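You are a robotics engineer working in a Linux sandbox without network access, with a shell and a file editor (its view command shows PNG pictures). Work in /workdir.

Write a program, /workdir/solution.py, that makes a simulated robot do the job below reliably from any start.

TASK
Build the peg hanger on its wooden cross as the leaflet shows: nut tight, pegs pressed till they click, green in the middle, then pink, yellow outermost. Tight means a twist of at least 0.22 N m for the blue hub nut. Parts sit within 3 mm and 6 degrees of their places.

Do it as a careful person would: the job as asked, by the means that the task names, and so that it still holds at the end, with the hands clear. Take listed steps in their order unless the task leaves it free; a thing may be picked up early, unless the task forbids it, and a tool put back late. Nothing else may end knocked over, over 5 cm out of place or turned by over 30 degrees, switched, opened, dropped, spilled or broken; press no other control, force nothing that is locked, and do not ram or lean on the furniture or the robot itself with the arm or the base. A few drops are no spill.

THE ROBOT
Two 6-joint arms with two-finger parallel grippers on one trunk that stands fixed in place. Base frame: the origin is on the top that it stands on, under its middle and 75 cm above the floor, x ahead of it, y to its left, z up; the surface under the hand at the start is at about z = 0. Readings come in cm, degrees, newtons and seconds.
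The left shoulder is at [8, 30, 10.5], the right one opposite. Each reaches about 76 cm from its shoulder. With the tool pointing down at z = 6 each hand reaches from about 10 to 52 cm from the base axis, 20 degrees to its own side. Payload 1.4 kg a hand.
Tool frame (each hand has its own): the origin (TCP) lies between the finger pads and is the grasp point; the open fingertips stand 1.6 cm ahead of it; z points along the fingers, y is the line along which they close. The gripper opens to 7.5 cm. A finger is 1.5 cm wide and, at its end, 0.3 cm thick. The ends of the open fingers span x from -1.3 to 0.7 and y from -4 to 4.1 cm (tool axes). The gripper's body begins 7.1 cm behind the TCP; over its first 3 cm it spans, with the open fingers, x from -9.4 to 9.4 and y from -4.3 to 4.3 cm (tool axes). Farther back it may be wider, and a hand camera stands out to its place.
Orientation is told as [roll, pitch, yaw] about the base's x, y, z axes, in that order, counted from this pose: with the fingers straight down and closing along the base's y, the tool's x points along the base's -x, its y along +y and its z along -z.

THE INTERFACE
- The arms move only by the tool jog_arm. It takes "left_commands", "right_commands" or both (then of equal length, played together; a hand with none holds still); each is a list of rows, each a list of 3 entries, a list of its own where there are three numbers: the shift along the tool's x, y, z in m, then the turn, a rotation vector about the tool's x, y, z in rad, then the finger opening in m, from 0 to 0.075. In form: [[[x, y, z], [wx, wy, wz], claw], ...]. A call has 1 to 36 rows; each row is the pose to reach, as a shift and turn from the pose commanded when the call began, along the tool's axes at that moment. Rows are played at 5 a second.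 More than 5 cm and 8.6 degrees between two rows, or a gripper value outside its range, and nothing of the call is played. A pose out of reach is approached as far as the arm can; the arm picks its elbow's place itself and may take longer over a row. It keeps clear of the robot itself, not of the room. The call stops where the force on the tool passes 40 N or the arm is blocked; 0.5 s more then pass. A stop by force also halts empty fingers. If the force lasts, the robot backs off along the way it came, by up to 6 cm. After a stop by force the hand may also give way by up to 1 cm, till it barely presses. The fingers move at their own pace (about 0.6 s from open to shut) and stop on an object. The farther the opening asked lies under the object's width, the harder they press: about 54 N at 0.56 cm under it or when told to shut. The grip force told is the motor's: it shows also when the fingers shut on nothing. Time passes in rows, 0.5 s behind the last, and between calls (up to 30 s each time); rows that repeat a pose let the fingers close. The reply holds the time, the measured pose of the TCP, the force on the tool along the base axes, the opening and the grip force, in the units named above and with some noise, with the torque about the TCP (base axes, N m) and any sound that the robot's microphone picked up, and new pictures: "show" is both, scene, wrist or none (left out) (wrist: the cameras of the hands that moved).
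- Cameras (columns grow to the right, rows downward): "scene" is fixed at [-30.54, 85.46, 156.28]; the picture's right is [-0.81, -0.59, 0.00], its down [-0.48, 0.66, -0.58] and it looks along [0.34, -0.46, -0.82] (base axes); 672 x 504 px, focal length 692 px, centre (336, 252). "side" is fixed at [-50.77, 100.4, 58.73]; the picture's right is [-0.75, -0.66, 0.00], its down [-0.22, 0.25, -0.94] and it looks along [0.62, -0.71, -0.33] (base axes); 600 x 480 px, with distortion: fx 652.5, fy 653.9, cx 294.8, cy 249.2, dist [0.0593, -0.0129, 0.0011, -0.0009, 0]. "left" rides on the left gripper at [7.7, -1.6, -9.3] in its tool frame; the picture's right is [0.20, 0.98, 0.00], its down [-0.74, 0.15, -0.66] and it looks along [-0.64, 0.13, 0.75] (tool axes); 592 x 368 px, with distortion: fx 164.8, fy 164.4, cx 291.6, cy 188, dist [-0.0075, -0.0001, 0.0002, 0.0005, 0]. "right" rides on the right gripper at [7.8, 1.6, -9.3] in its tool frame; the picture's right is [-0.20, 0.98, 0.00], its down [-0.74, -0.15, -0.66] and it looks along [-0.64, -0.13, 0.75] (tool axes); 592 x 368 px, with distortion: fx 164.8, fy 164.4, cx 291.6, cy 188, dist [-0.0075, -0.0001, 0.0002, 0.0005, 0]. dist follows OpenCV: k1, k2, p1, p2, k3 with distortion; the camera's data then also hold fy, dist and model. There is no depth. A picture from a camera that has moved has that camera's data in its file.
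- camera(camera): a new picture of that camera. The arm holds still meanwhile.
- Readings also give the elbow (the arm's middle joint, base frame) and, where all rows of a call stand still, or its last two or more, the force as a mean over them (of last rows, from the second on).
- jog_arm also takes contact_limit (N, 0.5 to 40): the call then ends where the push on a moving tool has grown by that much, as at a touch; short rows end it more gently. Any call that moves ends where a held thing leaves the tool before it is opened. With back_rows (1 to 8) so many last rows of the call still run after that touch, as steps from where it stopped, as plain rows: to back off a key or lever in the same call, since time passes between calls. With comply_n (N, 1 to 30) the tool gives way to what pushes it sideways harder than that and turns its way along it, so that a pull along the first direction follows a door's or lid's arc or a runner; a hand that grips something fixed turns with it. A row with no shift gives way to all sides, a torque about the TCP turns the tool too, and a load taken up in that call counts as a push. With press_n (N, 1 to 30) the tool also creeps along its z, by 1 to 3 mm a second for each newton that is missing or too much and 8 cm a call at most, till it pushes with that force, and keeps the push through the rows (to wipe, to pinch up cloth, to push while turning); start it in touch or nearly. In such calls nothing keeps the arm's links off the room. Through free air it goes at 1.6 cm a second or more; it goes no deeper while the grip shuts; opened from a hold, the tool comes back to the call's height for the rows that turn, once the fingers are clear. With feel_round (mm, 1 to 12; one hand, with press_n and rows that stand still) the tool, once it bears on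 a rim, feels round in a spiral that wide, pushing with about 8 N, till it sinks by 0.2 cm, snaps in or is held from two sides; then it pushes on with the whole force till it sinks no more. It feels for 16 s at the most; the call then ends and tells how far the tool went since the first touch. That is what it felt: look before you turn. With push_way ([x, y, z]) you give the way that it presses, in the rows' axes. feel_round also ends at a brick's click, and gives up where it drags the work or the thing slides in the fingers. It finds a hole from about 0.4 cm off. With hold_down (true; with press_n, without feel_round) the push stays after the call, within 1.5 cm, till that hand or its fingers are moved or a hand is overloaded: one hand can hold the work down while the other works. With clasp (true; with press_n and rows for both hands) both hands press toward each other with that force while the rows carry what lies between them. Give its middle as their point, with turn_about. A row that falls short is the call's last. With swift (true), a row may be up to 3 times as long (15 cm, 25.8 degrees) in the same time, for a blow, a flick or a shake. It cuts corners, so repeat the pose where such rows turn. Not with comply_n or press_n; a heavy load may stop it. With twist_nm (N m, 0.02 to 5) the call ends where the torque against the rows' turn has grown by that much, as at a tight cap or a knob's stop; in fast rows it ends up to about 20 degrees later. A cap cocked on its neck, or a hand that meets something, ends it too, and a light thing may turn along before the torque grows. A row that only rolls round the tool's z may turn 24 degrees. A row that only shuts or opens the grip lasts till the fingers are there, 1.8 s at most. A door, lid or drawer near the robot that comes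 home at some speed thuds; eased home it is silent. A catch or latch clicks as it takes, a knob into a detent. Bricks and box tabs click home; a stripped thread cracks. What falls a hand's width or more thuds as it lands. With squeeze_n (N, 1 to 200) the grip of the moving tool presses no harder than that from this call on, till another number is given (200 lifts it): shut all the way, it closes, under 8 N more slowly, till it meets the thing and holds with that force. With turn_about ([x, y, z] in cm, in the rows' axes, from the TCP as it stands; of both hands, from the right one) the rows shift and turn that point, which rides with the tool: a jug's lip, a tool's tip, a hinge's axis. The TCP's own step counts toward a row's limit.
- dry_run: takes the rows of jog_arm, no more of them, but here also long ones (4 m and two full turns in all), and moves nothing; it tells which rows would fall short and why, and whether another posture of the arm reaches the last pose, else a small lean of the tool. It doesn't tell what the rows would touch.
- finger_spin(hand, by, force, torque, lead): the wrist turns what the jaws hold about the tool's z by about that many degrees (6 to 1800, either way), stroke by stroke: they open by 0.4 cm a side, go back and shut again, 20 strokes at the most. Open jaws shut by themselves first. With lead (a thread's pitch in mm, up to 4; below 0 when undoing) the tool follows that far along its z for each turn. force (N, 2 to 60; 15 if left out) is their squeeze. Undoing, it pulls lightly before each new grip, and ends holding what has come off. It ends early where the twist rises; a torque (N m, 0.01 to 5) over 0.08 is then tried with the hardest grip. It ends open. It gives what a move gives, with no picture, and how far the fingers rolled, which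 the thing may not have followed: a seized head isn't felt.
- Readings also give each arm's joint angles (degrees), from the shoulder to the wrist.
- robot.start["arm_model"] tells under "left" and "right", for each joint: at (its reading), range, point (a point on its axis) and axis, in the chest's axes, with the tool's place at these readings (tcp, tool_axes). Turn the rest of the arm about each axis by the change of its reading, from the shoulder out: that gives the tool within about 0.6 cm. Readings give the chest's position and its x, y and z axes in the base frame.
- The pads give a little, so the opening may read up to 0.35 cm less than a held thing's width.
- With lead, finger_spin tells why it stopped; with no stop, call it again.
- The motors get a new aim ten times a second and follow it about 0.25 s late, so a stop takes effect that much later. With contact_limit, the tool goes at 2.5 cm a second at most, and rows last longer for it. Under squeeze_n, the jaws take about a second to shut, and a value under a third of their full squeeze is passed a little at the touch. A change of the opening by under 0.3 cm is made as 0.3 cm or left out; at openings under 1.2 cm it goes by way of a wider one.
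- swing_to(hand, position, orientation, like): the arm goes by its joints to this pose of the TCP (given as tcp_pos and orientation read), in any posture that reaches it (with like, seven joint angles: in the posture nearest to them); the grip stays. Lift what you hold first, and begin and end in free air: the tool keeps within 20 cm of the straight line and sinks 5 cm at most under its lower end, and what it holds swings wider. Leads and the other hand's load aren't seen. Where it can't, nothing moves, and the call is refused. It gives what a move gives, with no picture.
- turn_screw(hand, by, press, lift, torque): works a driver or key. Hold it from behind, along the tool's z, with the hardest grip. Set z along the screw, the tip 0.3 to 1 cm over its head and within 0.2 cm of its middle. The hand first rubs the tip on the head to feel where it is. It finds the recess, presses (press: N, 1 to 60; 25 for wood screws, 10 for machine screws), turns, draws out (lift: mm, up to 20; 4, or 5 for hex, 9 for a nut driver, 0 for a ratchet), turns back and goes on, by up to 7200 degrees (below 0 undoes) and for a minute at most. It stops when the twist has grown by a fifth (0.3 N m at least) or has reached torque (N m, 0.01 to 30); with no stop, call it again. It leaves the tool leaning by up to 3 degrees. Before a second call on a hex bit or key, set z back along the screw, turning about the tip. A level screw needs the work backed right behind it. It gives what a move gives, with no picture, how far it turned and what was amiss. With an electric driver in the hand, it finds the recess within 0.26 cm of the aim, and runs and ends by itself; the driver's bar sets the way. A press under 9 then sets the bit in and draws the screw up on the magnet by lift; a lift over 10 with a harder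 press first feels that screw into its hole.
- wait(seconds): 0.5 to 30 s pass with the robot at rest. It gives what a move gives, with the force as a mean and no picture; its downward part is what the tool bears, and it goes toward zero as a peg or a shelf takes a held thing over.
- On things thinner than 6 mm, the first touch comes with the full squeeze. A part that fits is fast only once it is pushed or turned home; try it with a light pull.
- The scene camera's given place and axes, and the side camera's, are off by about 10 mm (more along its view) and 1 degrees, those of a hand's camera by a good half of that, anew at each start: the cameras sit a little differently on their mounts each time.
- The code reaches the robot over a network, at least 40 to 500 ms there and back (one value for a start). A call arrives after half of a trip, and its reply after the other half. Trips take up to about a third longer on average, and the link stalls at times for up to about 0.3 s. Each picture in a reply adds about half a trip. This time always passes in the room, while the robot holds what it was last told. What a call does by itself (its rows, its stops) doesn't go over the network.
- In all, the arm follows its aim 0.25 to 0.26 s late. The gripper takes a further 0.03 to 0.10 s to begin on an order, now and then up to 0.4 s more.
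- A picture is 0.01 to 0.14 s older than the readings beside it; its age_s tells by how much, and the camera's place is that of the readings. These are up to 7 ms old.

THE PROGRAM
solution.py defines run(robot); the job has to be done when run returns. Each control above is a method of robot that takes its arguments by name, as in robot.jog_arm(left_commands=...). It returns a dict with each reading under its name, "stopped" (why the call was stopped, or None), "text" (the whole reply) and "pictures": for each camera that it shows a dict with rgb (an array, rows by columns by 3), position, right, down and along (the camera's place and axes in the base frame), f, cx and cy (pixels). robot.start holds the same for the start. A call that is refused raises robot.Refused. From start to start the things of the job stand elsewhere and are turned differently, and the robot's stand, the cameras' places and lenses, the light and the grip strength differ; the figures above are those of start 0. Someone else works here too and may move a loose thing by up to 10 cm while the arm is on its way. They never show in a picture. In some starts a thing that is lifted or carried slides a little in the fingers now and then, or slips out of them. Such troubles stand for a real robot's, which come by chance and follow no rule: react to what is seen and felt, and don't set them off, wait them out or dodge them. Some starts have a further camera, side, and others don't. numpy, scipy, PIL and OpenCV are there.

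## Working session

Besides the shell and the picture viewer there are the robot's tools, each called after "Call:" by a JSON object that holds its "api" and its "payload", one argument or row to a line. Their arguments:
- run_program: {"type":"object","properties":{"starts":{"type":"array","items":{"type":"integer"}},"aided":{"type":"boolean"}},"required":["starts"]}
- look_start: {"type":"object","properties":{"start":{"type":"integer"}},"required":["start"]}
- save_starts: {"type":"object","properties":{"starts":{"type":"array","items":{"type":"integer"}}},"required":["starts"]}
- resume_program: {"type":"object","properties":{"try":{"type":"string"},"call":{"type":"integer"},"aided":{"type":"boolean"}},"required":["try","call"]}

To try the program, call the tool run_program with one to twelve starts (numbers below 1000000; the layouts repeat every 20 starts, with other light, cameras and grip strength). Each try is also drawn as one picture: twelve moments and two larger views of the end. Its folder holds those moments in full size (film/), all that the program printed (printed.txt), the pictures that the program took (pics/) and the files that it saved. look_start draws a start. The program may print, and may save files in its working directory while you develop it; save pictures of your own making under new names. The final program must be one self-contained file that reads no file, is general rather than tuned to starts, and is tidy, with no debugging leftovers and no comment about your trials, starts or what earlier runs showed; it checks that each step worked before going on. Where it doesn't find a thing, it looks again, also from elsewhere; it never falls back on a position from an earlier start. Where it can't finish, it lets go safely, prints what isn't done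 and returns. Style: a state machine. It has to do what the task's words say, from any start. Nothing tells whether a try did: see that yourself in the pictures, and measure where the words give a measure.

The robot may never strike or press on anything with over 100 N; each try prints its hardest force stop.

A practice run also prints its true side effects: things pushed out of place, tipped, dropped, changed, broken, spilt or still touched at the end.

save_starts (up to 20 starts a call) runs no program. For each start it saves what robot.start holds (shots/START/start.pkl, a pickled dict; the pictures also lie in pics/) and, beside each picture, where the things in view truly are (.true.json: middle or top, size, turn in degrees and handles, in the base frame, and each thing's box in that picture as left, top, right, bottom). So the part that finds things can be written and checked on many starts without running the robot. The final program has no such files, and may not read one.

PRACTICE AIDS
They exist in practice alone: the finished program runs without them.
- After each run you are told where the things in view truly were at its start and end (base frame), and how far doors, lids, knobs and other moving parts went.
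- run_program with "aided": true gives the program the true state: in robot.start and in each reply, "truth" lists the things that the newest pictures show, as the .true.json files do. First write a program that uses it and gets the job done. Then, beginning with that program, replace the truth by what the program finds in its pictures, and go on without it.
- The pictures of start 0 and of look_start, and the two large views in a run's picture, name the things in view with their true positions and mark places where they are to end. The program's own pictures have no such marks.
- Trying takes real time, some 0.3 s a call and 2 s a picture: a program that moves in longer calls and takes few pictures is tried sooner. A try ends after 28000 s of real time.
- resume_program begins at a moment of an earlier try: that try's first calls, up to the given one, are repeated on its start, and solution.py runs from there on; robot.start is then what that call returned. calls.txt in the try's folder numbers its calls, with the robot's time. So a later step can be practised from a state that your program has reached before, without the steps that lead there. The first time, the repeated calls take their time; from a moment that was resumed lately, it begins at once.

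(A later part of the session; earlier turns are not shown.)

```bash
cd /workdir; cat src/35_find.py src/45_cell.py src/50_plan.py
```

```text
# ---------------------------------------------------------------------------
# Vision: finding things without a close guess
# ---------------------------------------------------------------------------
def board_guesses(pictures, count=4):
    """Likely poses of the board in the robot's frame, from the colours around its outline."""
    marks = [((x, y, MAT_TOP), MAT) for x in np.linspace(-11.5, 11.5, 7) for y in np.linspace(-34, 34, 18)
             if abs(y) > 14 or abs(x) > 5]
    marks += [((x, y, 0), TABLE) for x in (-19, -15.5, 15.3) for y in np.linspace(-36, 36, 19)]
    marks += [((x, y, 0), TABLE) for x in np.linspace(-14, 6, 8) for y in (-42, -38, 38, 42)]
    marks += [((x, y, HUB_TOP), BLUE) for r in (1.5, 3.5) for x, y in arc(0, 0, r)]
    marks += [(apply(q, (r, 0, z)), WOOD) for q in QUARTERS for r in (6, 8.5, 11) for z in (3, 6.5)]
    points, colours = np.array([m[0] for m in marks], float), np.array([m[1] for m in marks])
    grid = np.array(list(itertools.product(np.arange(20, 48, 1.25), np.arange(-22, 28, 1.25))))
    maps = [cv2.GaussianBlur(p.chance_map(2), None, 1.5) for p in pictures]
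    scored = []
    for yaw in np.arange(-30, 31, 3):
        world = points @ rot(EZ, yaw).T + np.c_[grid, 0 * grid[:, 0]][:, None]
        score = np.zeros(len(grid))
        for picture, chance in zip(pictures, maps):
            pixels = picture.pixels(world)
            shown = picture.inside(pixels, 1)
            cell = np.where(shown[..., None], pixels / 2, 0).astype(int)
            here = chance[cell[..., 1], cell[..., 0]]
            right = np.take_along_axis(here, colours[None, :, None], 2)[..., 0]
            wrong = here[..., :WHITE].sum(2) - right
            score += (shown * (right - 1.5 * wrong)).sum(1)
        scored += [(s, x, y, yaw) for s, (x, y) in zip(score, grid)]
    guesses = []
    for _, x, y, yaw in sorted(scored, reverse=True)[:2000]:
        place = pose((x, y, 0), rot(EZ, yaw))
        if len(guesses) < count and all(max(np.divide(gap(place, g), (3, 7))) > 1 for g in guesses):
            guesses.append(place)
    return guesses


def colour_search(picture, others, place, info, seed):
    """Pose of the board near `place` whose colours agree best with the picture.

    `info` tells how well `place` is known, about the axes of the frame that it is given in.
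    """
    random, doubt = np.random.default_rng(seed), np.linalg.inv(info)
    chance = picture.chance_map(2)
    pixels, _, _, _ = picture.marks(others, 2)
    chance[tuple((pixels[:, ::-1] / 2).astype(int).T)] = 0
    worth = 2 * chance - chance[..., :WHITE].sum(2, keepdims=True)
    to_camera, best = inverse(picture.pose), np.zeros((1, 6))
    for count, scale, blur in ((6000, 1.0, 5), (2500, 0.4, 4), (2000, 0.2, 2.5), (1500, 0.1, 1.5)):
        now = from_twist(best[0]) @ place
        _, points, colour, _ = picture.marks([(BOARD, now), (HUB, now), (ROOM, now)], 7)
        chosen = np.concatenate([random.permutation(np.flatnonzero(colour == c))[:n]
                                 for c, n in ((TABLE, 100), (MAT, 150), (WOOD, 100), (BLUE, 50))])
        points = apply(inverse(from_twist(best[0])), points[chosen])
        twists = best[random.integers(len(best), size=count)] + scale * random.multivariate_normal(
            np.zeros(6), doubt, count)
        turns = to_camera[:3, :3] @ Rotation.from_rotvec(twists[:, 3:]).as_matrix()
        pixels = picture.project(points @ turns.transpose(0, 2, 1) + apply(to_camera, twists[:, None, :3]))
        shown = picture.inside(pixels, 1)
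        cell = np.where(shown[..., None], pixels / 2, 0).astype(int)
        smooth = ndimage.gaussian_filter(worth, (blur, blur, 0))
        score = (shown * smooth[cell[..., 1], cell[..., 0], colour[chosen]]).sum(1)
        best = twists[np.argsort(((twists @ info) * twists).sum(1) - score)[:25]]
    return from_twist(best[0]) @ place


class Evidence:
    """Where one picture shows a colour that the known bodies don't account for."""
    STEP = 3

    def __init__(self, picture, bodies, colour):
        self.picture = picture
        grid = np.stack(np.meshgrid(*(np.arange(0.0, n, self.STEP) for n in picture.size)), -1)
        depth, shown, _ = (a.reshape(grid.shape[:2]) for a in picture.render(bodies, grid.reshape(-1, 2)))
        self.depth = ndimage.median_filter(depth, 3)
        chance = picture.chance_map()
        self.worth = chance[..., colour] + chance[..., BLUE:DARK].sum(2) - 1
        rows, columns = (np.round(np.arange(n) / self.STEP).astype(int).clip(0, m - 1)
                         for n, m in zip(self.worth.shape, shown.shape))
        taken = ndimage.binary_dilation(np.isin(shown, (colour, DARK, OTHER)))[rows][:, columns]
        self.worth[taken] = np.minimum(self.worth[taken], 0)
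        self.ground = self.depth[rows][:, columns]

    def seeds(self):
        """Rays that show the colour, and where they end on the known bodies."""
        rows, columns = np.nonzero(ndimage.binary_opening(self.worth > 0.5, np.ones((2, 2))) & (self.ground < 75))
        rays = self.picture.rays(np.c_[columns, rows])
        ends = self.picture.pose[:3, 3] + rays * self.ground[rows, columns, None]
        return rays[rays[:, 2] < -0.2], ends[rays[:, 2] < -0.2]

    def vote(self, points, worth):
        """The worth at each of these points; nothing where it is hidden or out of the picture."""
        pixels = self.picture.pixels(points)
        shown = self.picture.inside(pixels, 2)
        pixels[~shown] = 0
        cell = np.round(pixels).astype(int)
        shown &= np.linalg.norm(points - self.picture.pose[:3, 3], axis=-1) < self.ground[cell[..., 1], cell[..., 0]] + 0.3
        return shown * sample(worth, pixels)

    def strike(self, points, radius):
        """Forget what shows within `radius` cm of these points."""
        mask = np.zeros(self.worth.shape, np.uint8)
        for x, y, z in apply(inverse(self.picture.pose), points):
            if z > 3:
                centre = self.picture.project(np.array([x, y, z]))
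                cv2.circle(mask, np.round(centre).astype(int).tolist(), int(radius * self.picture.focal[0] / z + 1.5), 1, -1)
        self.worth[mask > 0] = np.minimum(self.worth[mask > 0], 0)


def part_guess(kind, evidence, random):
    """The pose of a part of this kind that covers the most of the colour left; None without any."""
    rays, ends = (np.vstack(a) for a in zip(*(e.seeds() for e in evidence)))
    if len(rays) < 20:
        return None
    core, rests, count = np.array(kind.core, float), np.array(kind.rests), 5000
    tilts = random.normal(size=(count, 3)) * random.choice((0.03, 0.15, 1.0), (count, 1)) * (1, 1, 0)
    turns = (Rotation.from_rotvec(tilts) * Rotation.from_rotvec(random.uniform(-np.pi, np.pi, (count, 1)) * EZ)
             ).as_matrix() @ rests[random.integers(-2, len(rests), count).clip(0)]
    spokes, seeds = core @ turns.transpose(0, 2, 1), random.integers(len(rays), size=count)
    anchors = spokes[np.arange(count), random.integers(len(core), size=count)]
    heights = anchors[:, 2] - spokes[:, :, 2].min(1) + random.uniform(0.3, 1.6, count)
    middles = ends[seeds] + rays[seeds] * (heights / rays[seeds, 2])[:, None] - anchors + spokes.mean(1)
    for blur, scatter in ((2.5, 0.7), (1.8, 0.4), (1.2, 0.25), (0.8, 0.12), (0.8, 0)):
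        points = (core - core.mean(0)) @ turns.transpose(0, 2, 1) + middles[:, None]
        score = sum(e.vote(points, cv2.GaussianBlur(e.worth, None, blur)).mean(1) for e in evidence)
        score += 0.3 * (turns[:, 2] @ rests[:, 2].T).max(1)
        order = np.argsort(-score)
        best = order[np.linalg.norm(middles[order] - middles[order[0]], axis=1) < 4][:25]
        chosen = np.r_[best, random.choice(best, 700)]
        noise = random.normal(size=(len(chosen), 6)) * scatter * (np.arange(len(chosen)) >= len(best))[:, None]
        middles, turns = middles[chosen] + noise[:, :3], Rotation.from_rotvec(noise[:, 3:] / 4).as_matrix() @ turns[chosen]
    return pose(middles[0], turns[0]) @ pose(-core.mean(0))


def fit_part(kind, pictures, bodies, place, info, frame=None, reaches=(8, 4, 2.5), start=None):
    """Fit one part, among other bodies, to pictures that are posed in the board's frame."""
    return Fit([(picture, bodies + picture.hands) for picture in pictures], [(kind.shape, pose())],
               place, info, frame, reaches, spacing=2, start=start)


def best_likeness(kind, pictures, bodies, place, info):
    """The best fit among the poses in which a part looks much as it does at `place`."""
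    middle, rests = pose(np.mean(kind.core, 0)), np.array(kind.rests)

    def fit(start, reaches):
        return fit_part(kind, pictures, bodies, start, info, start @ middle, reaches)

    def merit(f):
        return f.score + 10 * (f.place[2, :3] @ rests[:, 2].T).max() + 3 * f.place[2, 2]

    fits = sorted((fit(place @ like, (5, 2.5)) for like in kind.likes), key=merit)
    return max((fit(f.place, (3, 2)) for f in fits[-3:]), key=merit)


def find_parts(kind, count, pictures, bodies):
    """Poses of up to `count` parts of this kind that the pictures show besides the known bodies."""
    evidence = [Evidence(picture, bodies + picture.hands, kind.colour) for picture in pictures]
    random, found = np.random.default_rng(len(bodies)), []
    for _ in range(count + 4):
        guess = part_guess(kind, evidence, random) if len(found) < count else None
        if guess is None:
            break
        fit = best_likeness(kind, pictures, bodies + [(kind.shape, place) for place in found], guess, spread(0.5, 6))
        core = apply(fit.place, kind.core)[None]
        votes = sorted(e.vote(core, e.worth).mean() for e in evidence)
        real = fit.support > 0.55 and fit.hits > 30 and votes[-2] > 0.2
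        if real:
            found.append(fit.place)
        for e in evidence:
            e.strike(apply(fit.place if real else guess, kind.core), 1.0 if real else 0.5)
    return found
# ---------------------------------------------------------------------------
# The robot and everything that it knows of
# ---------------------------------------------------------------------------
class Cell:
    def __init__(self, robot):
        self.robot, self.readings, self.clicks = robot, robot.start, 0
        self.hands = [Hand(self, side) for side in ('left', 'right')]
        self.hub = Part(HUB_KIND, pose())
        self.seats = leaflet(Seat(HUB_KIND, None, pose(), self.hub))
        self.parts = [self.hub]

    def call(self, control, **arguments):
        try:
            self.readings = getattr(self.robot, control)(**arguments)
        except self.robot.Refused as refusal:
            raise Trouble(f'{control} was refused: {refusal}') from refusal
        self.clicks += any(sound in str(self.readings.get('heard')) for sound in ('snap', 'click'))
        for hand in self.hands:
            hand.shot = (self.readings.get('pictures') or {}).get(hand.side)
        return self.readings

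    def other(self, hand):
        return self.hands[hand is self.hands[0]]

    def lying(self, without=None):
        held = [hand.part for hand in self.hands]
        return [part for part in self.parts if part is not without and part not in held]

    def loose(self, kind=None):
        seated = [self.hub] + [seat.part for seat in self.seats]
        return [part for part in self.lying() if part not in seated and kind in (None, part.kind)]

    def missing(self, kind):
        return sum(seat.kind is kind for seat in self.seats) - sum(part.kind is kind for part in self.parts)

    def forget(self, part):
        self.parts.remove(part)
        for holder in self.seats + self.hands:
            if holder.part is part:
                holder.part = None

    def bodies(self, without=None):
        """All that shows in pictures but for the robot and its load, the board first."""
        return [(BOARD, pose()), (ROOM, pose())] + [(part.kind.shape, part.place) for part in self.lying(without)]

    def obstacles(self, without=None, ground=True):
        mast = np.mean([hand.calibration.base()[:3, 3] for hand in self.hands], 0) * (1, 1, 0)
        blocks = GROUND * ground + FURNITURE + [block(-7, 7, -7, 7, 0, 90, pose(mast), 7)]
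        return Obstacles(blocks + [(part.place @ at, size) for part in self.lying(without) for at, size in part.kind.hull])

    def look(self):
        """Pictures of both hands."""
        if any(hand.shot is None for hand in self.hands):
            self.hands[0].jog([np.zeros(6)], self.hands)
        return [hand.look() for hand in self.hands]

    def measure(self, part, pictures, info, reaches=(8, 4, 2.5)):
        """Fit a lying part near its known place, which is updated if the pictures bear the fit out."""
        bodies = self.bodies(part) + [body for hand in self.hands for body in hand.load(hand.tool())]
        fit = fit_part(part.kind, pictures, bodies, part.place, info, reaches=reaches)
        fit.good = fit.support > 0.5 and fit.hits > 15
        if fit.good:
            part.place = fit.place
        return fit

    def gauge(self, hand, pictures):
        """Measure how a part sits in the fingers, between which it may have slid and turned."""
        tool, place, bodies, best = hand.tool(), hand.held(), self.bodies(), None
        slides = [(0, 0, 0), (0, 0.8, 0)] + list(itertools.product((-0.7, 0.7), (0, 1), (0,))) + list(
            itertools.product((0,), (0, 1), (-12, 12, -25, 25)))
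        for x, z, turn in slides:
            doubt = 1 if best is None else 4
            fit = fit_part(hand.part.kind, pictures, bodies, place,
                           spread((0.2 * doubt, 0.07, 0.2 * doubt), (1, 3 * doubt, 1)), tool @ pose(0.8 * EZ), (10, 5, 2.5),
                           tool @ pose((x, 0, z), rot(EY, turn)) @ hand.grip)
            best = fit if best is None or fit.score > best.score + 3 else best
            if best.support > 0.75:
                break
        if best.support < 0.5 or best.hits < 15:
            raise Trouble(f'the {hand.part.kind.name} is not seen in the fingers')
        hand.grip = inverse(tool) @ best.place

    def watch(self, worker, tools, spot):
        """Have the idle hand look at `spot` from the side, clear of the worker at these poses.

        The last of the poses is that in which the worker is to be watched.
        """
        hand = self.other(worker)
        hand.opening = SHUT
        views = np.concatenate([hand.tool()[None], shifted(hand.side_views, spot)])
        cameras = views @ hand.mount
        lines = spot - cameras[:, :3, 3]
        seen = np.einsum('nij,ni->nj', cameras[:, :3, :3], lines)
        costs = (np.linalg.norm(lines, axis=1) / 4 - 3 * np.abs(unit(lines) @ tools[-1][:3, 1])
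                 - 3 * unit(lines)[:, 2] - 1.5 * (np.arange(len(views)) == 0))
        order = np.argsort(costs)
        order = order[(np.abs(seen[order, :2]) < seen[order, 2:] * (1.4, 0.85)).all(1)]
        bodies = self.bodies(worker.part) + [(gripper_shape(BAR_WIDTH), tools[-1])]
        points = spot + [(x, y, z) for x, y in arc(0, 0, 0.7, n=4) for z in (1.2, 2.2)]
        for view in itertools.islice(hand.free_poses(views[order], 2, worker.joints_at(np.array(tools))), 150):
            camera = (view @ hand.mount)[:3, 3]
            depth = trace(bodies + [(gripper_shape(SHUT), view)], camera, unit(points - camera))[0]
            if (depth > np.linalg.norm(points - camera, axis=1) - 1.8).mean() < 0.8:
                continue
            if gap(view, hand.tool())[0] < 0.01:
                return
            if hand.clearance(hand.joints_at(view[None]), self.obstacles(), SHUT)[0] > 1:
                return hand.travel(view)
        hand.rest()
# ---------------------------------------------------------------------------
# Choosing grasps
# ---------------------------------------------------------------------------
DETOUR = 14


@dataclass
class Plan:
    """A way to move a part: onto its seat or, without a seat, to a better place on the mat."""
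    cost: float
    hand: Hand
    part: Part
    seat: Seat
    grasp: np.ndarray  # the tool's pose in the part's frame
    width: float
    opening: float
    end: np.ndarray    # the part's pose when it is let go


def ways(cell, hand, part, seat, ends, end_costs, margin=2.2):
    """Yields the plans by which this hand can bring a part to one of these poses, easiest first."""
    if hand.part is part:
        costs, grasps, widths = np.zeros(1), inverse(hand.grip)[None], np.array([hand.reading('width')])
    else:
        costs, grasps, widths, proper = part.kind.grasps
        costs = np.where(proper | (seat is None), costs + hand.effort(part.place @ grasps), np.inf)
    pairs = np.argwhere((ends[:, 2, :3] @ grasps[:, :3, 2].T < -0.47) & np.isfinite(costs))
    end, grasp = np.random.default_rng(0).permutation(pairs)[:20000].T
    costs = costs[grasp] + end_costs[end] + hand.effort(ends[end] @ grasps[grasp], part.kind.force if seat else 0)
    order = np.argsort(costs)[:np.isfinite(costs).sum()]
    around, beside, taking = cell.obstacles(), cell.obstacles(part), {}
    for some in itertools.islice(batches(order, 30), 200):
        plans = []
        for width in np.unique(widths[grasp[some]]):
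            same = some[widths[grasp[some]] == width]
            new = [g for g in set(grasp[same]) if g not in taking]
            if new:
                taking.update(zip(new, hand.spare(part.place @ grasps[new], around, width + margin)
                                  if hand.part is not part else [np.inf]))
            same = [k for k in same if taking[grasp[k]] > 0]
            for k, spare in zip(same, hand.spare(ends[end[same]] @ grasps[grasp[same]], beside, width + 0.8) if same else ()):
                if spare > 0:
                    cost = costs[k] + 4 * max(0, 1 - min(spare, taking[grasp[k]])) ** 2
                    plans.append(Plan(cost, hand, part, seat, grasps[grasp[k]], width, min(width + margin, OPEN), ends[end[k]]))
        yield from sorted(plans, key=lambda plan: plan.cost)


def cheapest(plans):
    return min(filter(None, plans), key=lambda plan: plan.cost, default=None)


def direct(cell, hands, part, seat, margin=2.2):
    """The easiest plan that brings a part straight to a seat; None if there is none."""
    ends = seat.place() @ np.array([pose(turn=rot(EZ, yaw)) for yaw in part.kind.yaws])
    return cheapest(plan for hand in hands for plan in itertools.islice(
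        ways(cell, hand, part, seat, ends, np.zeros(len(ends)), margin), 20))


def detour(cell, hands, part, seat, margin=2.2):
    """A plan that lays a part upright on the mat, best where it can then be taken to its seat."""
    kind, obstacles = part.kind, cell.obstacles(part, ground=False)
    middle = np.mean(kind.core, 0)
    places = np.array([pose((x, y, MAT_TOP), rot(EZ, yaw)) @ pose(-middle * (1, 1, 0))
                       for x in (-10, -7, -3.5, 3.5, 8) for y in range(-30, 31, 3) for yaw in range(0, 360, 30)])
    points = np.array(kind.core) @ places[:, :3, :3].transpose(0, 2, 1) + places[:, None, :3, 3]
    room = obstacles.distance(points).min(1)
    free = (room > 2) & (np.abs(points[..., :2]) < (12, 34.5)).all((1, 2))
    places, room = places[free], room[free]
    _, grasps, _, proper = kind.grasps
    server = min(cell.hands, key=lambda hand: hand.effort(seat.place() @ grasps[proper], kind.force).min())
    far = np.linalg.norm(places[:, :2, 3] - server.calibration.base()[:2, 3], axis=1)
    topples = np.array([pose(middle, turn) @ pose(-middle) for _, turn in kind.topples])
    topples[:, 2, 3] -= (topples[:, 2, :3] @ kind.shape.corners.T).min(1) + topples[:, 2, 3]
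    ends = (places[:, None] @ topples).reshape(-1, 4, 4)
    costs = np.add.outer(np.abs(far - 32).clip(6) / 4 + 6 / room, [cost for cost, _ in kind.topples]).ravel()
    plans = sorted((plan for hand in hands for plan in itertools.islice(
        ways(cell, hand, part, None, ends, costs, margin), 60)), key=lambda plan: plan.cost)
    for plan in plans[::5]:
        place = places[np.abs(ends - plan.end).sum((1, 2)).argmin() // len(topples)]
        if direct(cell, cell.hands, Part(kind, place), seat):
            return plan
    return cheapest(plans)


def next_plan(cell, seat):
    """The plan for a seat that leaves the fittest parts for the other open seats of its kind."""
    parts = cell.loose(seat.kind)
    seats = [seat] + [s for s in cell.seats if s.kind is seat.kind and s.part is None and s is not seat]
    plans = {(s, part): direct(cell, cell.hands, part, s) for s in seats[:len(parts)] for part in parts}

    def total(order):
        costs = [plans[pair].cost if plans[pair] else DETOUR for pair in zip(seats, order)]
        return sum(costs) + costs[0] / 2

    parts = list(dict.fromkeys(order[0] for order in sorted(itertools.permutations(parts), key=total)))
    for margin, part, way in itertools.product((2.2, 1.2, 0.6), parts, (direct, detour)):
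        plan = way(cell, cell.hands, part, seat, margin)
        if plan:
            return plan
    raise Trouble(f'no {seat.kind.name} lies where a hand can take it')
```

```bash
cd /workdir; cat src/40_hand.py
```

```text
# ---------------------------------------------------------------------------
# One arm with its gripper and camera
# ---------------------------------------------------------------------------
LINK_BALLS, OPEN, SHUT = 12, 7.5, 0.0


class Trouble(Exception):
    """A step went wrong; the state machine decides how to go on."""


class NoWay(Trouble):
    """A hand can't get to a pose; it has not moved."""


class Hand:
    def __init__(self, cell, side):
        self.cell, self.side = cell, side
        start = cell.readings
        chest = pose(start['chest position'], np.array(start['chest axes']).T)
        self.shoulder = chest @ pose((*start['arm_model'][side]['point'][0][:2], 0))
        self.mount = inverse(self.read()) @ Picture(start['pictures'][side]).told
        self.mount_info, self.balance = spread(0.6, 0.6), np.zeros(3)
        self.calibration, self.bias = None, np.eye(4)
        self.opening, self.shot = OPEN, start['pictures'][side]
        self.part, self.grip = None, None

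    # --- where it is -------------------------------------------------------
    def reading(self, name):
        return self.cell.readings[f'{self.side}_{name}']

    def read(self):
        turn = Rotation.from_euler('xyz', self.reading('orientation'), degrees=True).as_matrix()
        return pose(self.reading('tcp_pos'), turn @ TOOL_DOWN)

    def joints(self):
        return joints_for(inverse(self.shoulder) @ self.read())

    def tool(self):
        return self.calibration.tool(self.joints()) @ self.bias

    def joints_at(self, tools):
        return self.calibration.joints(tools @ inverse(self.bias))

    def held(self):
        return self.tool() @ self.grip

    def holds(self, width):
        """Whether its fingers are shut on something about this wide."""
        return self.opening == SHUT and -0.4 < self.reading('width') - width < 0.3

    def gripper(self):
        return gripper_shape(round(self.reading('width'), 2))

    def bodies(self):
        """Gripper and links as they show in pictures."""
        return [(self.gripper(), self.tool())] + list(zip(LINKS, self.calibration.frames(self.joints())))

    def load(self, tool):
        return [(self.part.kind.shape, tool @ self.grip)] if self.part else []

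    def balls(self, joints, width, loaded=False):
        """Centres (poses by balls by 3) and radii of the balls that cover hand, camera and links."""
        frames, camera = self.calibration.frames(joints), apply(self.mount, (0, 0, -1.2))
        balls = [gripper_balls(round(width, 1)), [(*camera, 1.7), (*(camera * (0.6, 0.6, 1.12)), 1.3)]]
        if loaded and self.part:
            own = np.array(self.part.kind.balls, float)
            balls.append(np.c_[apply(self.grip, own[:, :3]), own[:, 3]])
        balls, at = np.vstack(balls), [f[:, None, :3, 3] for f in frames]
        links = [at[k] + (at[k + 1] - at[k]) * s for k in (1, 2, 3) for s in (0.1, 0.4, 0.7, 1)]
        centres = np.concatenate([balls[:, :3] @ frames[6][:, :3, :3].transpose(0, 2, 1) + at[6]] + links, 1)
        return centres, np.r_[balls[:, 3], np.full(LINK_BALLS, 4.8)]

    def free(self, joints, obstacles, width, loaded=False, rises=(0,)):
        """Free space (cm) around each ball at each of these joint readings, and the balls."""
        centres, radii = self.balls(joints, width, loaded)
        free = np.min([obstacles.distance(centres + rise * EZ) for rise in rises], 0)
        foot = self.calibration.base()[:3, 3] - np.outer((0, 4, 8), EZ)
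        own = np.concatenate([centres[:, -LINK_BALLS:-LINK_BALLS + 4], np.tile(foot, (len(joints), 1, 1))], 1)
        near = np.linalg.norm(centres[:, :-LINK_BALLS, None] - own[:, None], axis=3).min(2) - 5.2
        free[:, :-LINK_BALLS] = np.minimum(free[:, :-LINK_BALLS], near)
        return free - radii, centres, radii

    def clearance(self, joints, obstacles, width, other_joints=None):
        """Least free space at each of these joint readings, with its load and the other arm."""
        free, centres, radii = self.free(joints, obstacles, width, True)
        least, other = free.min(1), self.cell.other(self)
        theirs, sizes = other.balls(other.joints()[None] if other_joints is None else other_joints,
                                    other.reading('width'), True)
        mine, big = (radii > 1) | (np.arange(len(radii)) % 6 == 0), (sizes > 1) | (np.arange(len(sizes)) % 6 == 0)
        for there in theirs:
            apart = np.linalg.norm(centres[:, mine, None] - there[big], axis=3) - radii[mine, None] - sizes[big]
            least = np.minimum(least, apart.min((1, 2)) - 2.5)
        return least

    def spare(self, tools, obstacles, width):
        """Least free space on the way down to each pose; finger tips may come nearer than the rest."""
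        free, _, radii = self.free(self.joints_at(tools), obstacles, width, rises=(0, 1, 2.2, 3.5))
        return (free * np.where(radii < 0.2, 6, np.where(radii < 1.2, 2, 1))).min(1)

    def effort(self, tools, force=0):
        """Cost of working at each pose, lifting off it and pressing down there; inf where it can't."""
        lean = np.degrees(np.arccos(np.clip(-tools[..., 2, 2], -1, 1)))
        costs, upright = np.full(lean.shape, np.inf), lean < 62
        joints = self.joints_at(tools[upright])
        room = np.min([leeway(joints), 1.5 + leeway(self.joints_at(shifted(tools[upright], 1.6 * EZ))),
                       2 + leeway(joints + force * flex(joints, 0.8 * EZ))], 0)
        costs[upright] = np.where(room > 2, lean[upright] / 30 + 5 / np.maximum(room, 2), np.inf)
        return costs

    def raised(self, tool, rise):
        """The pose `rise` above a pose, leaning outward by as little as the arm's reach asks for."""
        tips = apply(tool, (0, 0, 1.2))
        axis = np.cross(tips - self.calibration.base()[:3, 3], EZ)
        tools = shifted(np.array([turned(tool, tips, axis, lean) for lean in range(0, 31, 2)]), rise * EZ)
        return tools[np.minimum(leeway(self.joints_at(tools)), 1).argmax()]

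    # --- seeing ------------------------------------------------------------
    def picture(self):
        """The newest picture of its camera, posed in the tool's frame."""
        if self.shot is None:
            self.jog([np.zeros(6)], [self])
        picture = Picture(self.shot, self.balance)
        picture.pose = self.mount
        return picture

    def find_mount(self):
        """Correct the camera's place on the hand by the outline of the fingers."""
        picture, fits = self.picture(), []
        for shift in ((0, 0, 0), (0.8, 0, 0), (-0.8, 0, 0), (0, 0.8, 0), (0, -0.8, 0)):
            fits.append(Fit([(picture, [])], [(self.gripper(), pose())], pose(), self.mount_info, self.mount,
                            (20, 12, 6, 3, 2), start=pose(shift)))
            if fits[-1].support > 0.85:
                break
        fit = max(fits, key=lambda f: f.support)
        if fit.support > 0.6:
            self.mount, self.mount_info = inverse(fit.place) @ self.mount, fit.info
        return fit.support > 0.6

    def look(self, lost=False):
        """Take a picture, locate the tool by the board in it, and pose it in the board's frame."""
        picture, joints, other = self.picture(), self.joints(), self.cell.other(self)
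        forecast, info = inverse(self.calibration.tool(joints)), self.calibration.info(joints)
        own = [(self.gripper(), pose())] + self.load(pose())
        group = self.cell.bodies() + other.bodies() + other.load(other.tool())
        fit, start = None, forecast
        for attempt in range(3 if lost else 2):
            if lost:
                start = colour_search(picture, own, forecast, info / 1.5, attempt)
            picture.rebalance(own + [(shape, start @ place) for shape, place in group])
            reaches = (16, 10, 6, 3, 2) if lost or attempt else (7, 3.5, 2)
            new = Fit([(picture, own)], group, forecast, info, pose(), reaches, start=start)
            fit = new if fit is None or new.hits > fit.hits else fit
            if fit.support > 0.7:
                break
        picture.located = fit.support > (0.7 if lost else 0.5) and fit.hits > (200 if lost else 40)
        if picture.located:
            self.calibration.learn(joints, inverse(fit.place), fit.info)
            self.bias = inverse(fit.place @ self.calibration.tool(joints))
            self.balance = picture.balance
        picture.pose, picture.hands = self.tool() @ self.mount, self.bodies() + other.bodies()
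        self.shot = None
        return picture

    # --- moving ------------------------------------------------------------
    def jog(self, twists, show=(), **options):
        """Play rows that count from the commanded pose; returns whether a twist ended them.

        The hands in `show` take a picture afterwards.
        """
        def rows(hand):
            return [[(x[:3] / 100).tolist(), x[3:].tolist(), hand.opening / 100] for x in np.array(twists) * (hand is self)]

        commands = {f'{hand.side}_commands': rows(hand) for hand in (self, *show)}
        stopped = self.cell.call('jog_arm', show='wrist' if show else 'none', **commands, **options)['stopped']
        if stopped and not ('twist_nm' in options and 'torque grew' in stopped):
            raise Trouble(stopped)
        return bool(stopped)

    def play(self, path, show=(), **options):
        """Run through these joint readings; returns whether a twist ended that."""
        if np.isnan(path).any():
            raise NoWay(f'a pose is out of the {self.side} hand\'s reach')
        targets = list(self.shoulder @ chain(np.vstack([path] + [path[-1]] * bool(show)))[-1])
        while targets:
            back = inverse(self.read())
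            twists = list(itertools.takewhile(lambda x: np.linalg.norm(x[3:]) < 2.6,
                                              (to_twist(back @ t) for t in targets[:36])))
            targets = targets[len(twists):]
            if self.jog(twists, () if targets else show, **options):
                return True
        return False

    def glide(self, target, step=1.5, show=()):
        """Move straight to a true pose of the tool, `step` cm a row."""
        now = self.tool()
        length, turn = gap(now, target)
        count, twist = int(max(length / step, turn / 5)) + 1, to_twist(inverse(now) @ target)
        tools = np.array([now @ from_twist(twist * k / count) for k in range(1, count + 1)])
        self.play(self.joints_at(tools), show)

    def fingers(self, opening, squeeze=200):
        self.opening = opening
        self.jog([np.zeros(6)], squeeze_n=squeeze)

    def push(self, point, forces, until=lambda: False):
        """Bear straight down at a point with each force in turn, then take the force off again."""
        joints = self.joints()
        give, borne = flex(joints, apply(inverse(self.tool()), point)), 0
        for force in [*forces, 0]:
            if force and until():
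                continue
            ramp = np.linspace(borne, force, 2 + int(abs(force - borne) / 4))
            tools = chain(joints + np.outer(np.r_[ramp, force], give))[-1]
            self.jog([to_twist(inverse(tools[0]) @ tool) for tool in tools[1:]])
            borne = force

    def route(self, goal):
        """Joint readings, a row apart, that lead to `goal` clear of everything."""
        start, obstacles = self.joints(), self.cell.obstacles()
        width, best = max(self.opening, self.reading('width')), None
        ends = self.clearance(np.array([start, goal]), obstacles, width)
        for lifts in sorted(itertools.product((0, 7, 14, 22, 32, 45), repeat=2), key=sum):
            stops = [start, start - lifts[0] * np.eye(6)[1], goal - lifts[1] * np.eye(6)[1], goal]
            path = np.vstack([np.linspace(a, b, 2 + int(np.abs((b - a) * (1, 1, 1, 0.6, 0.6, 0.3)).max() / 1.5))[1:]
                              for a, b in zip(stops, stops[1:])])
            if path[:, 1].min() < JOINT_LOW[1]:
                continue
            steps = np.diff(self.balls(np.vstack([start, path]), width, True)[0][:, :-LINK_BALLS], axis=0)
            way = np.linalg.norm(steps, axis=2).max(1).cumsum()
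            need = np.minimum(np.minimum(ends[0] - 0.2 + 0.1 * way, ends[1] - 0.2 + 0.1 * (way[-1] - way)), 2.5)
            free = self.clearance(path, obstacles, width)
            if best is None or (free - need).min() > best[0]:
                best = (free - need).min(), path, free
            if best[0] > -0.05:
                break
        margin, path, free = best
        if margin < -0.05 and free.min() < min(ends.min() - 0.6, 0.3):
            raise NoWay(f'the {self.side} hand finds no clear way')
        tools = chain(np.vstack([start, path]))[-1]
        steps = np.array([gap(a, b) for a, b in zip(tools, tools[1:])])
        rows = np.r_[0, np.maximum(steps[:, 0] / np.clip(1 + free, 1.2, 4.0), steps[:, 1] / 7).cumsum()]
        at = np.linspace(0, rows[-1], int(rows[-1]) + 2)[1:]
        return np.array([np.interp(at, rows, column) for column in np.vstack([start, path]).T]).T

    def travel(self, target, show=()):
        """Go to a true pose of the tool through free air."""
        self.bias = np.eye(4)
        goal = self.joints_at(target)
        if leeway(goal) < -0.9:
            raise NoWay(f'a pose is out of the {self.side} hand\'s reach')
        self.play(np.vstack([self.route(goal), goal]), show)

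    def rest(self):
        """Draw back to its own side, above the table."""
        self.bias = np.eye(4)
        self.travel(self.calibration.tool(np.array([40.0 if self.side == 'left' else -40.0, -10, 85, 80, 0, 0])))

    # --- places to look from -----------------------------------------------
    def free_poses(self, tools, room, other_joints=None):
        """Those of the poses, in their order, that it reaches with `room` cm to spare all round."""
        joints, obstacles = self.joints_at(tools), self.cell.obstacles()
        for some in batches(np.flatnonzero(leeway(joints) > 4), 20):
            yield from tools[some[self.clearance(joints[some], obstacles, self.opening, other_joints) > room]]

    def view(self, spot, distance, roll=0, room=2.5):
        """Go to where the camera sees `spot` past the finger tips, and take a picture."""
        out = unit((spot - self.calibration.base()[:3, 3]) * (1, 1, 0))
        choices = [(tilt / 10 + abs(turn - roll) / 20 + (d - distance) / 2,
                    pose(spot, rot(np.cross(out, EZ), tilt) @ rot(EZ, heading(out) - turn) @ TOOL_DOWN) @ pose((0, 0, -d)))
                   for tilt in range(0, 61, 6) for turn in range(-100, 101, 20) for d in distance + np.arange(0, 13, 3)]
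        for tool in self.free_poses(np.array([tool for _, tool in sorted(choices, key=lambda c: c[0])]), room):
            return self.travel(tool, [self])
        raise NoWay(f'the {self.side} hand finds no place to look from')

    def side_views(self):
        """Tool poses, about the origin, whose camera sees it from the side and beside the fingers."""
        tools = []
        for bearing, off, tilt in itertools.product(range(0, 360, 15), (45, -45), (0, 15, 30)):
            turn = rot(EZ, bearing + 180 + off) @ rot(EY, -tilt) @ TOOL_DOWN
            tools += [pose(distance * way - turn @ self.mount[:3, 3], turn)
                      for way in (rot(EZ, bearing) @ rot(EY, -rise) @ EX for rise in (10, 20, 32))
                      for distance in (20, 24, 28, 33, 40)]
        return np.array(tools)
```

```bash
cd /workdir; cat src/60_build.py
```

```text
# ---------------------------------------------------------------------------
# The state machine
# ---------------------------------------------------------------------------
State = enum.Enum('State', 'LOCATE SURVEY CHOOSE FETCH CARRY ALIGN PRESS SET_DOWN SCREW TIGHTEN RECOVER FINISH')

MAX_SETBACKS, MAX_STEPS = 30, 500
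TIGHT, TWIST = 0.22, 0.42  # what the nut needs, and the reading that includes the joints' friction (N m)
NUT_HOME = HUB_TOP + BAR_TOP
# How far a part that has been measured may have moved by itself, loose or on the hanger.
LOOSE = spread(0.2, 2)
PLAY = {HUB_KIND: spread((0.08, 0.08, 0.01), 0.03), NUT_KIND: spread((0.08, 0.08, 0.1), 0.03),
        ARM_KIND: spread((0.08, 0.08, 0.03), (0.3, 0.2, 1.5)),
        **{kind: spread(0.15, 2) for kind in PEG_KINDS.values()}}
# Hand, spot, distance from the finger tips and roll of the views that cover the table.
VIEWS = [(0, (2, 27, 1), 15, 20), (1, (2, -27, 3), 14, -20), (0, (0, 1, 9), 10, 0), (0, (-10, 34, 1), 15, -30),
         (1, (0, -1, 9), 10, 0), (1, (-9, -22, 3), 14, 40)]
# Offsets along and across a seat at which a part that didn't go on is tried again.
PECKS = [(0, 0), (0, 0), (0, 0.17), (0, -0.17), (0.17, 0), (-0.17, 0)]


class Builder:
    def __init__(self, robot):
        self.cell = Cell(robot)
        self.nut = next(seat for seat in self.cell.seats if seat.kind is NUT_KIND)
        self.located, self.plan, self.surveyed, self.setbacks = False, None, None, 0
        self.turned, self.twist = 0, 0

    def run(self):
        state = State.LOCATE
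        for _ in range(MAX_STEPS):
            if state is State.FINISH or self.setbacks > MAX_SETBACKS:
                break
            try:
                state = getattr(self, state.name.lower())()
            except Trouble as trouble:
                print(f'{state.name}: {trouble}')
                self.setbacks += 1
                state = State.RECOVER
        self.finish()

    # --- finding things ----------------------------------------------------
    def locate(self):
        """Find the board, and calibrate both arms and their cameras on it."""
        cell = self.cell
        shots = cell.robot.start['pictures'] if not self.setbacks else cell.call(
            'jog_arm', show='both', **{f'{hand.side}_commands': [[[0] * 3, [0] * 3, OPEN / 100]] for hand in cell.hands})['pictures']
        guesses = board_guesses([Picture(shots[camera]) for camera in ('left', 'right', 'scene')])
        for hand in cell.hands:
            hand.calibration = Calibration(inverse(guesses[self.setbacks // 2 % len(guesses)]) @ hand.shoulder, hand.joints())
        for hand in cell.hands:
            hand.find_mount()
        for hand, side in zip(cell.hands, (1, -1)):
            hand.opening = PEG_THICKNESS
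            for roll in (0, 40, -40):
                hand.view(np.array([0, 9.0 * side, 8]), 8, roll, room=4)
                if hand.find_mount() and hand.look(lost=True).located:
                    break
            else:
                raise Trouble(f'the {hand.side} hand does not see the board')
            hand.opening = OPEN
            if side > 0:
                hand.view(np.array([-4.0, 22, 2]), 16)
                hand.look()
        self.located = True
        return State.SURVEY

    def survey(self):
        """Look the table over: measure the known parts anew and seek those that are missing."""
        cell, pictures = self.cell, []
        kinds = dict.fromkeys(seat.kind for seat in cell.seats)
        for roll, shift in ((0, (0, 0, 0)), (60, (6, 5, 0)), (-60, (-7, -5, 0))):
            for index, spot, distance, own_roll in VIEWS:
                hand = cell.hands[index]
                hand.opening = OPEN
                try:
                    hand.view(np.add(spot, shift), distance, own_roll + roll)
                except NoWay:
                    continue
                pictures += [picture for picture in [hand.look()] if picture.located]
            if len(pictures) < 2:
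                continue
            for part in cell.lying():
                self.confirm(part, pictures)
            for kind in kinds:
                if cell.missing(kind):
                    cell.parts += [Part(kind, place) for place in find_parts(kind, cell.missing(kind), pictures, cell.bodies())]
            if not any(cell.missing(kind) for kind in kinds):
                break
        self.surveyed = self.progress()
        return State.CHOOSE

    def confirm(self, part, pictures):
        """Measure a known part; forget it if it is gone, and free its seat if it is off that."""
        cell = self.cell
        seat = next((seat for seat in cell.seats if seat.part is part), None)
        fit = cell.measure(part, pictures, LOOSE if part in cell.loose() else PLAY[part.kind], (12, 6, 3, 2))
        under_nut = seat is not None and seat.kind is ARM_KIND and self.nut.part is not None
        if part is cell.hub or under_nut or fit.count < 30:
            return
        if fit.support < (0.5 if seat is None or seat.kind is ARM_KIND else 0.25):
            cell.forget(part)
        elif seat is not None and seat.kind is ARM_KIND and not sits(part.place, seat):
            cell.forget(part)

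    def progress(self):
        return sum(seat.part is not None for seat in self.cell.seats), self.twist >= TWIST

    def choose(self):
        """Go on with the leaflet's next step; all is looked over before the nut, after it and at the end."""
        cell = self.cell
        if self.nut.part is None:
            self.turned, self.twist = 0, 0
        elif self.twist < TWIST:
            return State.SCREW
        seat = next((seat for seat in cell.seats if seat.part is None), None)
        if (seat is None or seat.kind in (NUT_KIND, PEG_KINDS[GREEN])) and self.surveyed != self.progress():
            return State.SURVEY
        if seat is None:
            return State.FINISH
        if not cell.loose(seat.kind):
            self.setbacks += 8
            raise Trouble(f'no {seat.kind.name} is to be seen')
        self.plan = next_plan(cell, seat)
        return State.FETCH

    # --- moving a part -----------------------------------------------------
    def fetch(self):
        """Hover over the part, make sure of its place, take it and lift it."""
        cell, plan = self.cell, self.plan
        hand, part = plan.hand, plan.part
        take, put = part.place @ plan.grasp, plan.end @ plan.grasp
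        rise = headroom(part, take) + 2
        cell.watch(hand, [take, hand.raised(take, rise), hand.raised(put, 4), put], plan.end[:3, 3])
        hand.opening = plan.opening
        hand.travel(hand.raised(take, rise), [hand])
        picture, known = hand.look(), part.place
        fit = best_likeness(part.kind, [picture], cell.bodies(part), known, LOOSE)
        if fit.support < 0.55 or fit.hits < 25:
            cell.forget(part)
            raise Trouble(f'the {part.kind.name} is no longer where it was')
        part.place = nearest_alike(part.kind, fit.place, known)
        if max(np.divide(gap(part.place, known), (0.6, 8))) > 1:
            self.setbacks += 0.5
            return State.CHOOSE
        for other in cell.loose():
            if other is not part and gap(other.place, known)[0] < 14:
                self.confirm(other, [picture])
                if other not in cell.parts:
                    raise Trouble(f'a {other.kind.name} nearby has moved')
        take = part.place @ plan.grasp
        hand.glide(hand.raised(take, 1.6))
        hand.glide(take, 0.6, [hand])
        if not cell.measure(part, [hand.look()], spread(0.12, 1.2)).good:
            raise Trouble(f'the {part.kind.name} is not between the fingers')
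        take = part.place @ plan.grasp
        for _ in range(2):
            if gap(hand.tool(), take)[0] > 0.17:
                hand.glide(take)
        if gap(hand.tool(), take)[0] > 0.5:
            raise Trouble(f'the fingers do not get down to the {part.kind.name}')
        slide = to_twist(inverse(hand.tool()) @ take)
        hand.fingers(SHUT)
        if not hand.holds(plan.width):
            raise Trouble(f'the fingers did not shut squarely on the {part.kind.name}')
        hand.part, hand.grip = part, from_twist(slide * (1, 0, 1, 0, 1, 0)) @ inverse(plan.grasp)
        hand.glide(hand.raised(take, 1.6), 0.6)
        hand.glide(hand.raised(take, 3.5))
        return State.CARRY

    def carry(self):
        """Bring the part over its seat, and see whether it can be set on as it sits in the fingers."""
        cell, plan = self.cell, self.plan
        hand = plan.hand
        if plan.seat is None:
            return State.SET_DOWN
        hand.travel(hand.raised(plan.end @ inverse(hand.grip), plan.seat.kind.entry + 3), cell.hands)
        self.sight()
        self.plan = direct(cell, [hand], plan.part, plan.seat) or detour(cell, [hand], plan.part, plan.seat)
        if self.plan is None:
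            self.plan = plan
            raise Trouble(f'the {plan.part.kind.name} can be neither set on nor laid down')
        self.plan.width = plan.width
        return State.ALIGN if self.plan.seat else State.SET_DOWN

    def sight(self):
        """Measure the held part and what it goes on; returns the part's pose in its seat's frame."""
        cell, plan = self.cell, self.plan
        if not plan.hand.holds(plan.width):
            raise Trouble(f'the {plan.part.kind.name} has slipped')
        pictures, parent = cell.look(), plan.seat.parent.part
        cell.gauge(plan.hand, pictures)
        cell.measure(parent, pictures, PLAY[parent.kind])
        plan.end = nearest_alike(plan.part.kind, plan.seat.place(), plan.end)
        return inverse(plan.end) @ plan.hand.held()

    def above(self, height):
        """The tool's pose that holds the part this high over its seat."""
        plan = self.plan
        peck = PECKS[plan.seat.failures % len(PECKS)]
        return plan.end @ pose((*peck, height)) @ inverse(plan.hand.grip)

    def align(self):
        """Come down to just above the pin, bolt or stud, till the part is seen to be in line with it."""
        cell, plan = self.cell, self.plan
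        hand, low = plan.hand, plan.seat.kind.entry + 0.5
        if gap(hand.tool(), self.above(low))[1] > 30:
            hand.travel(hand.raised(self.above(0), low + 2.5))
        for height in (low + 1.2, low + 0.6):
            hand.glide(hand.raised(self.above(0), height), 0.8)
        for _ in range(4):
            hand.glide(self.above(low), 0.4, cell.hands)
            self.sight()
            shift, turn = hand.held()[:2, 3] - (self.above(0) @ hand.grip)[:2, 3], gap(hand.tool(), self.above(0))[1]
            if np.linalg.norm(shift) < 0.12 and turn < 1.5:
                return State.PRESS
            if turn > 4:
                return State.CARRY
        return State.PRESS

    def press(self):
        """Lower the part onto its seat; press it home if it has gone on, else lift it for another try."""
        cell, plan = self.cell, self.plan
        hand, seat, kind, clicks = plan.hand, plan.seat, plan.seat.kind, cell.clicks
        snaps = kind in PEG_KINDS.values()

        def clicked():
            if snaps and cell.clicks > clicks:
                seat.part = plan.part
            return seat.part is not None

        hand.glide(self.above(-0.2), 0.3)
        hand.push(hand.held()[:3, 3], [min(kind.force, 9)])
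        if not clicked():
            x, y, z = self.sight()[:3, 3]
            if snaps and (z < 0.5 or np.hypot(x, y) < 0.1):
                hand.push(hand.held()[:3, 3], [15, 20, 25, 30], clicked)
            elif not snaps and sits(hand.held(), seat):
                seat.part = plan.part
        if not clicked():
            seat.failures += 1
            self.setbacks += 0.3
            hand.glide(hand.raised(self.above(0), kind.entry + 1.5), 0.6)
            return State.CARRY
        if kind is ARM_KIND:
            hand.glide(turned(hand.tool(), plan.end[:3, 3], EZ, -2))
        self.let_go(hand, plan.end)
        self.confirm(plan.part, cell.look())
        return State.CHOOSE if seat.part else State.SURVEY

    def let_go(self, hand, place):
        """Open the fingers a little, leaving the part at `place`, and rise clear of it."""
        part, tool = hand.part, hand.tool()
        part.place = place
        hand.fingers(min(hand.reading('width') + 1.1, OPEN))
        hand.part = None
        hand.glide(hand.raised(tool, 1.5), 0.8)
        hand.glide(hand.raised(tool, max(headroom(part, tool) + 1.5, 3)), show=self.cell.hands)

    def set_down(self):
        """Lay the held part on the mat; one that is let go leaning is sought again."""
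        cell, plan = self.cell, self.plan
        hand, part = plan.hand, plan.part
        put = plan.end @ inverse(hand.grip)
        cell.watch(hand, [hand.raised(put, 4), put], plan.end[:3, 3])
        hand.travel(hand.raised(put, 3.5), cell.hands)
        for height in (1.2, -0.1):
            if not hand.holds(plan.width):
                raise Trouble(f'the {part.kind.name} has slipped')
            cell.gauge(hand, cell.look())
            hand.glide(hand.raised(plan.end @ inverse(hand.grip), height), 0.4, cell.hands if height > 0 else ())
        self.let_go(hand, plan.end)
        self.setbacks += 0.3
        if plan.end[2, 2] > 0.99 and cell.measure(part, cell.look(), LOOSE).good:
            return State.CHOOSE
        cell.forget(part)
        return State.SURVEY

    # --- the nut -----------------------------------------------------------
    def stroke(self):
        """The hand and the tool poses of the longest clockwise stroke about the hub's bolt."""
        axis = pose((*self.cell.hub.place[:2, 3], self.nut.part.place[2, 3]))
        yaws, strokes = axis @ np.array([pose(turn=rot(EZ, -yaw)) for yaw in range(0, 720, 7)]), []
        for hand, tilt in itertools.product(self.cell.hands, (0, -8, -15, -22)):
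            tools = yaws @ pinch((0, 0, 1.45), 0, tilt, SHALLOW)
            joints = hand.joints_at(tools)
            runs, _ = ndimage.label((leeway(joints) > 3) & (np.abs(np.diff(joints[:, 5], prepend=0)) < 20))
            run = runs == np.bincount(runs, runs > 0).argmax()
            length = run.sum() * runs.any()
            strokes.append((length + tilt / 6 + 8 * (hand is self.plan.hand), hand, tools[run]))
        return max(strokes, key=lambda stroke: stroke[0])[1:]

    def grip_nut(self, hand, tools, squeeze):
        """Take the nut by its body, in the first of the poses of a stroke."""
        cell, nut = self.cell, self.nut.part
        hand.opening = NUT_WIDTH + 1.3
        turn = ((heading(tools[0][:3, 1]) - heading(hand.tool()[:3, 1])) + 20) % 360 - 20
        back = np.array([turned(shifted(tools[0], 0.5 * EZ), nut.place[:3, 3], EZ, -a)
                         for a in np.linspace(turn, 0, 2 + int(turn / 18))])
        if max(np.divide(gap(hand.tool(), back[0]), (1.2, 4))) < 1 and leeway(hand.joints_at(back)).min() > 0:
            hand.play(hand.joints_at(np.concatenate([back[1:], back[-1:]])), swift=True)
        else:
            cell.watch(hand, [*tools[::4], tools[-1], tools[0]], nut.place[:3, 3])
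            hand.travel(hand.raised(tools[0], 3.5))
        hand.glide(tools[0], 0.8, cell.hands)
        pictures, height = cell.look(), nut.place[2, 3]
        cell.measure(cell.hub, pictures, PLAY[HUB_KIND])
        if not cell.measure(nut, pictures, PLAY[NUT_KIND]).good:
            raise Trouble('the nut is not seen on the bolt')
        tools = shifted(tools, (0, 0, nut.place[2, 3] - height))
        if gap(hand.tool(), tools[0])[0] > 0.25:
            hand.glide(tools[0])
        hand.fingers(SHUT, squeeze)
        if not hand.holds(NUT_WIDTH):
            raise Trouble('the fingers did not shut squarely on the nut')
        return tools

    def screw(self):
        """One stroke of the nut with a light grip, which ends where the twist rises."""
        nut = self.nut.part
        hand, tools = self.stroke()
        tools = self.grip_nut(hand, tools, 14)
        lead = PITCH * 7 / 360 * np.arange(len(tools))
        engaged = nut.place[2, 3] < BOLT_TOP - NUT_KIND.entry - 0.15
        down = lead if engaged else lead + np.minimum(np.arange(len(tools)) / 6, 0.7)
        met = hand.play(hand.joints_at(np.array([shifted(t, -d * EZ) for t, d in zip(tools, down)])[1:]), twist_nm=0.12)
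        turn = ((heading(tools[0][:3, 1]) - heading(hand.tool()[:3, 1])) + 20) % 360 - 20
        if not engaged:
            hand.glide(turned(shifted(tools[0], -PITCH * turn / 360 * EZ), nut.place[:3, 3], EZ, -turn))
        hand.fingers(NUT_WIDTH + 1.3)
        self.turned += turn
        nut.place = shifted(nut.place, -PITCH * turn / 360 * EZ)
        if nut.place[2, 3] < NUT_HOME + 0.2 and (met or self.turned > 2400):
            return State.TIGHTEN
        if met or self.turned > 3600:
            self.setbacks += 1
        return State.SCREW

    def tighten(self):
        """Turn the nut on in small steps with a hard grip till the twist is there."""
        nut = self.nut.part
        hand, tools = self.stroke()
        tools = self.grip_nut(hand, tools[len(tools) // 4:], 200)

        def turn(degrees):
            tool = hand.tool()
            hand.jog([to_twist(inverse(tool) @ turned(tool, nut.place[:3, 3], EZ, degrees))] * 2)
            lever = (hand.tool()[:3, 3] - nut.place[:3, 3]) / 100
            return hand.reading('torque')[2] + np.cross(lever, hand.reading('contact_force'))[2]

        twist, before = 0, 0
        for _ in range(min(len(tools) * 2, 30)):
            twist, before = turn(-2 if twist > 0.15 else -3.5), twist
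            if min(twist, before + 0.25) >= TWIST:
                self.twist = twist
                break
        for _ in range(8):
            if twist > 0.06:
                twist = turn(1.5)
        if self.twist:
            self.centre_hanger(hand, turn)
        tool = hand.tool()
        hand.fingers(NUT_WIDTH + 1.3)
        if not self.twist:
            self.setbacks += 1
            return State.TIGHTEN
        hand.glide(hand.raised(tool, 3.5))
        return State.CHOOSE

    def centre_hanger(self, hand, turn):
        """The hub has play in the cross: turn the hanger back till its arms lie along the fins."""
        cell = self.cell
        arms = [seat for seat in cell.seats if seat.kind is ARM_KIND]
        for _ in range(3):
            pictures = cell.look()
            seen = [seat for seat in arms if cell.measure(seat.part, pictures, PLAY[ARM_KIND], (14, 7, 3, 2)).good]
            askew = np.mean([heading((inverse(seat.local) @ seat.part.place)[:3, 0]) for seat in seen] or 0)
            if askew > -0.7 or turn(min(-askew, 1.3)) < -0.12:
                break

    # --- setbacks and the end ----------------------------------------------
    def recover(self):
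        """Get clear of the work; go on with a part that is still held, else look the table over."""
        cell, plan = self.cell, self.plan
        if not self.located:
            return State.LOCATE
        for hand in cell.hands:
            if hand.part and any(seat.part is hand.part for seat in cell.seats):
                self.let_go(hand, plan.end)
            elif hand.part and hand.holds(plan.width):
                hand.glide(hand.raised(hand.tool(), 2.5), 0.8)
                self.plan = detour(cell, [hand], hand.part, next(s for s in cell.seats if s.part is None)) or plan
                self.plan.width = plan.width
                return State.CARRY
            elif hand.part and hand.reading('width') > 0.5:
                plan.width = hand.reading('width')
                return State.RECOVER
            elif hand.part:
                cell.forget(hand.part)
        for hand in cell.hands:
            if hand.reading('width') > 0.5 and hand.opening == SHUT:
                hand.fingers(min(hand.reading('width') + 1.1, OPEN))
            if hand.clearance(hand.joints()[None], cell.obstacles(), hand.reading('width'))[0] < 1.5:
                hand.glide(hand.raised(hand.tool(), 4), 0.8)
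        return State.SURVEY

    def finish(self):
        """Put down what is held, draw both hands back and tell what is not done."""
        cell = self.cell
        for _ in range(3 * self.located):
            try:
                if any(hand.part for hand in cell.hands) and self.recover() is State.CARRY:
                    self.set_down()
                for hand in cell.hands:
                    if hand.part is None:
                        hand.rest()
                break
            except Trouble as trouble:
                print(f'FINISH: {trouble}')
        undone = [f'a {seat.kind.name} is not on' for seat in cell.seats if seat.part is None]
        undone += [f'a {seat.kind.name} is off its place' for seat in cell.seats
                   if seat.part is not None and seat is not self.nut and not sits(seat.part.place, seat)]
        undone += ['the nut is not tight'] * (self.twist < TWIST)
        print('Not done: ' + '; '.join(undone) if undone else 'The hanger is built.')


def run(robot):
    Builder(robot).run()
```

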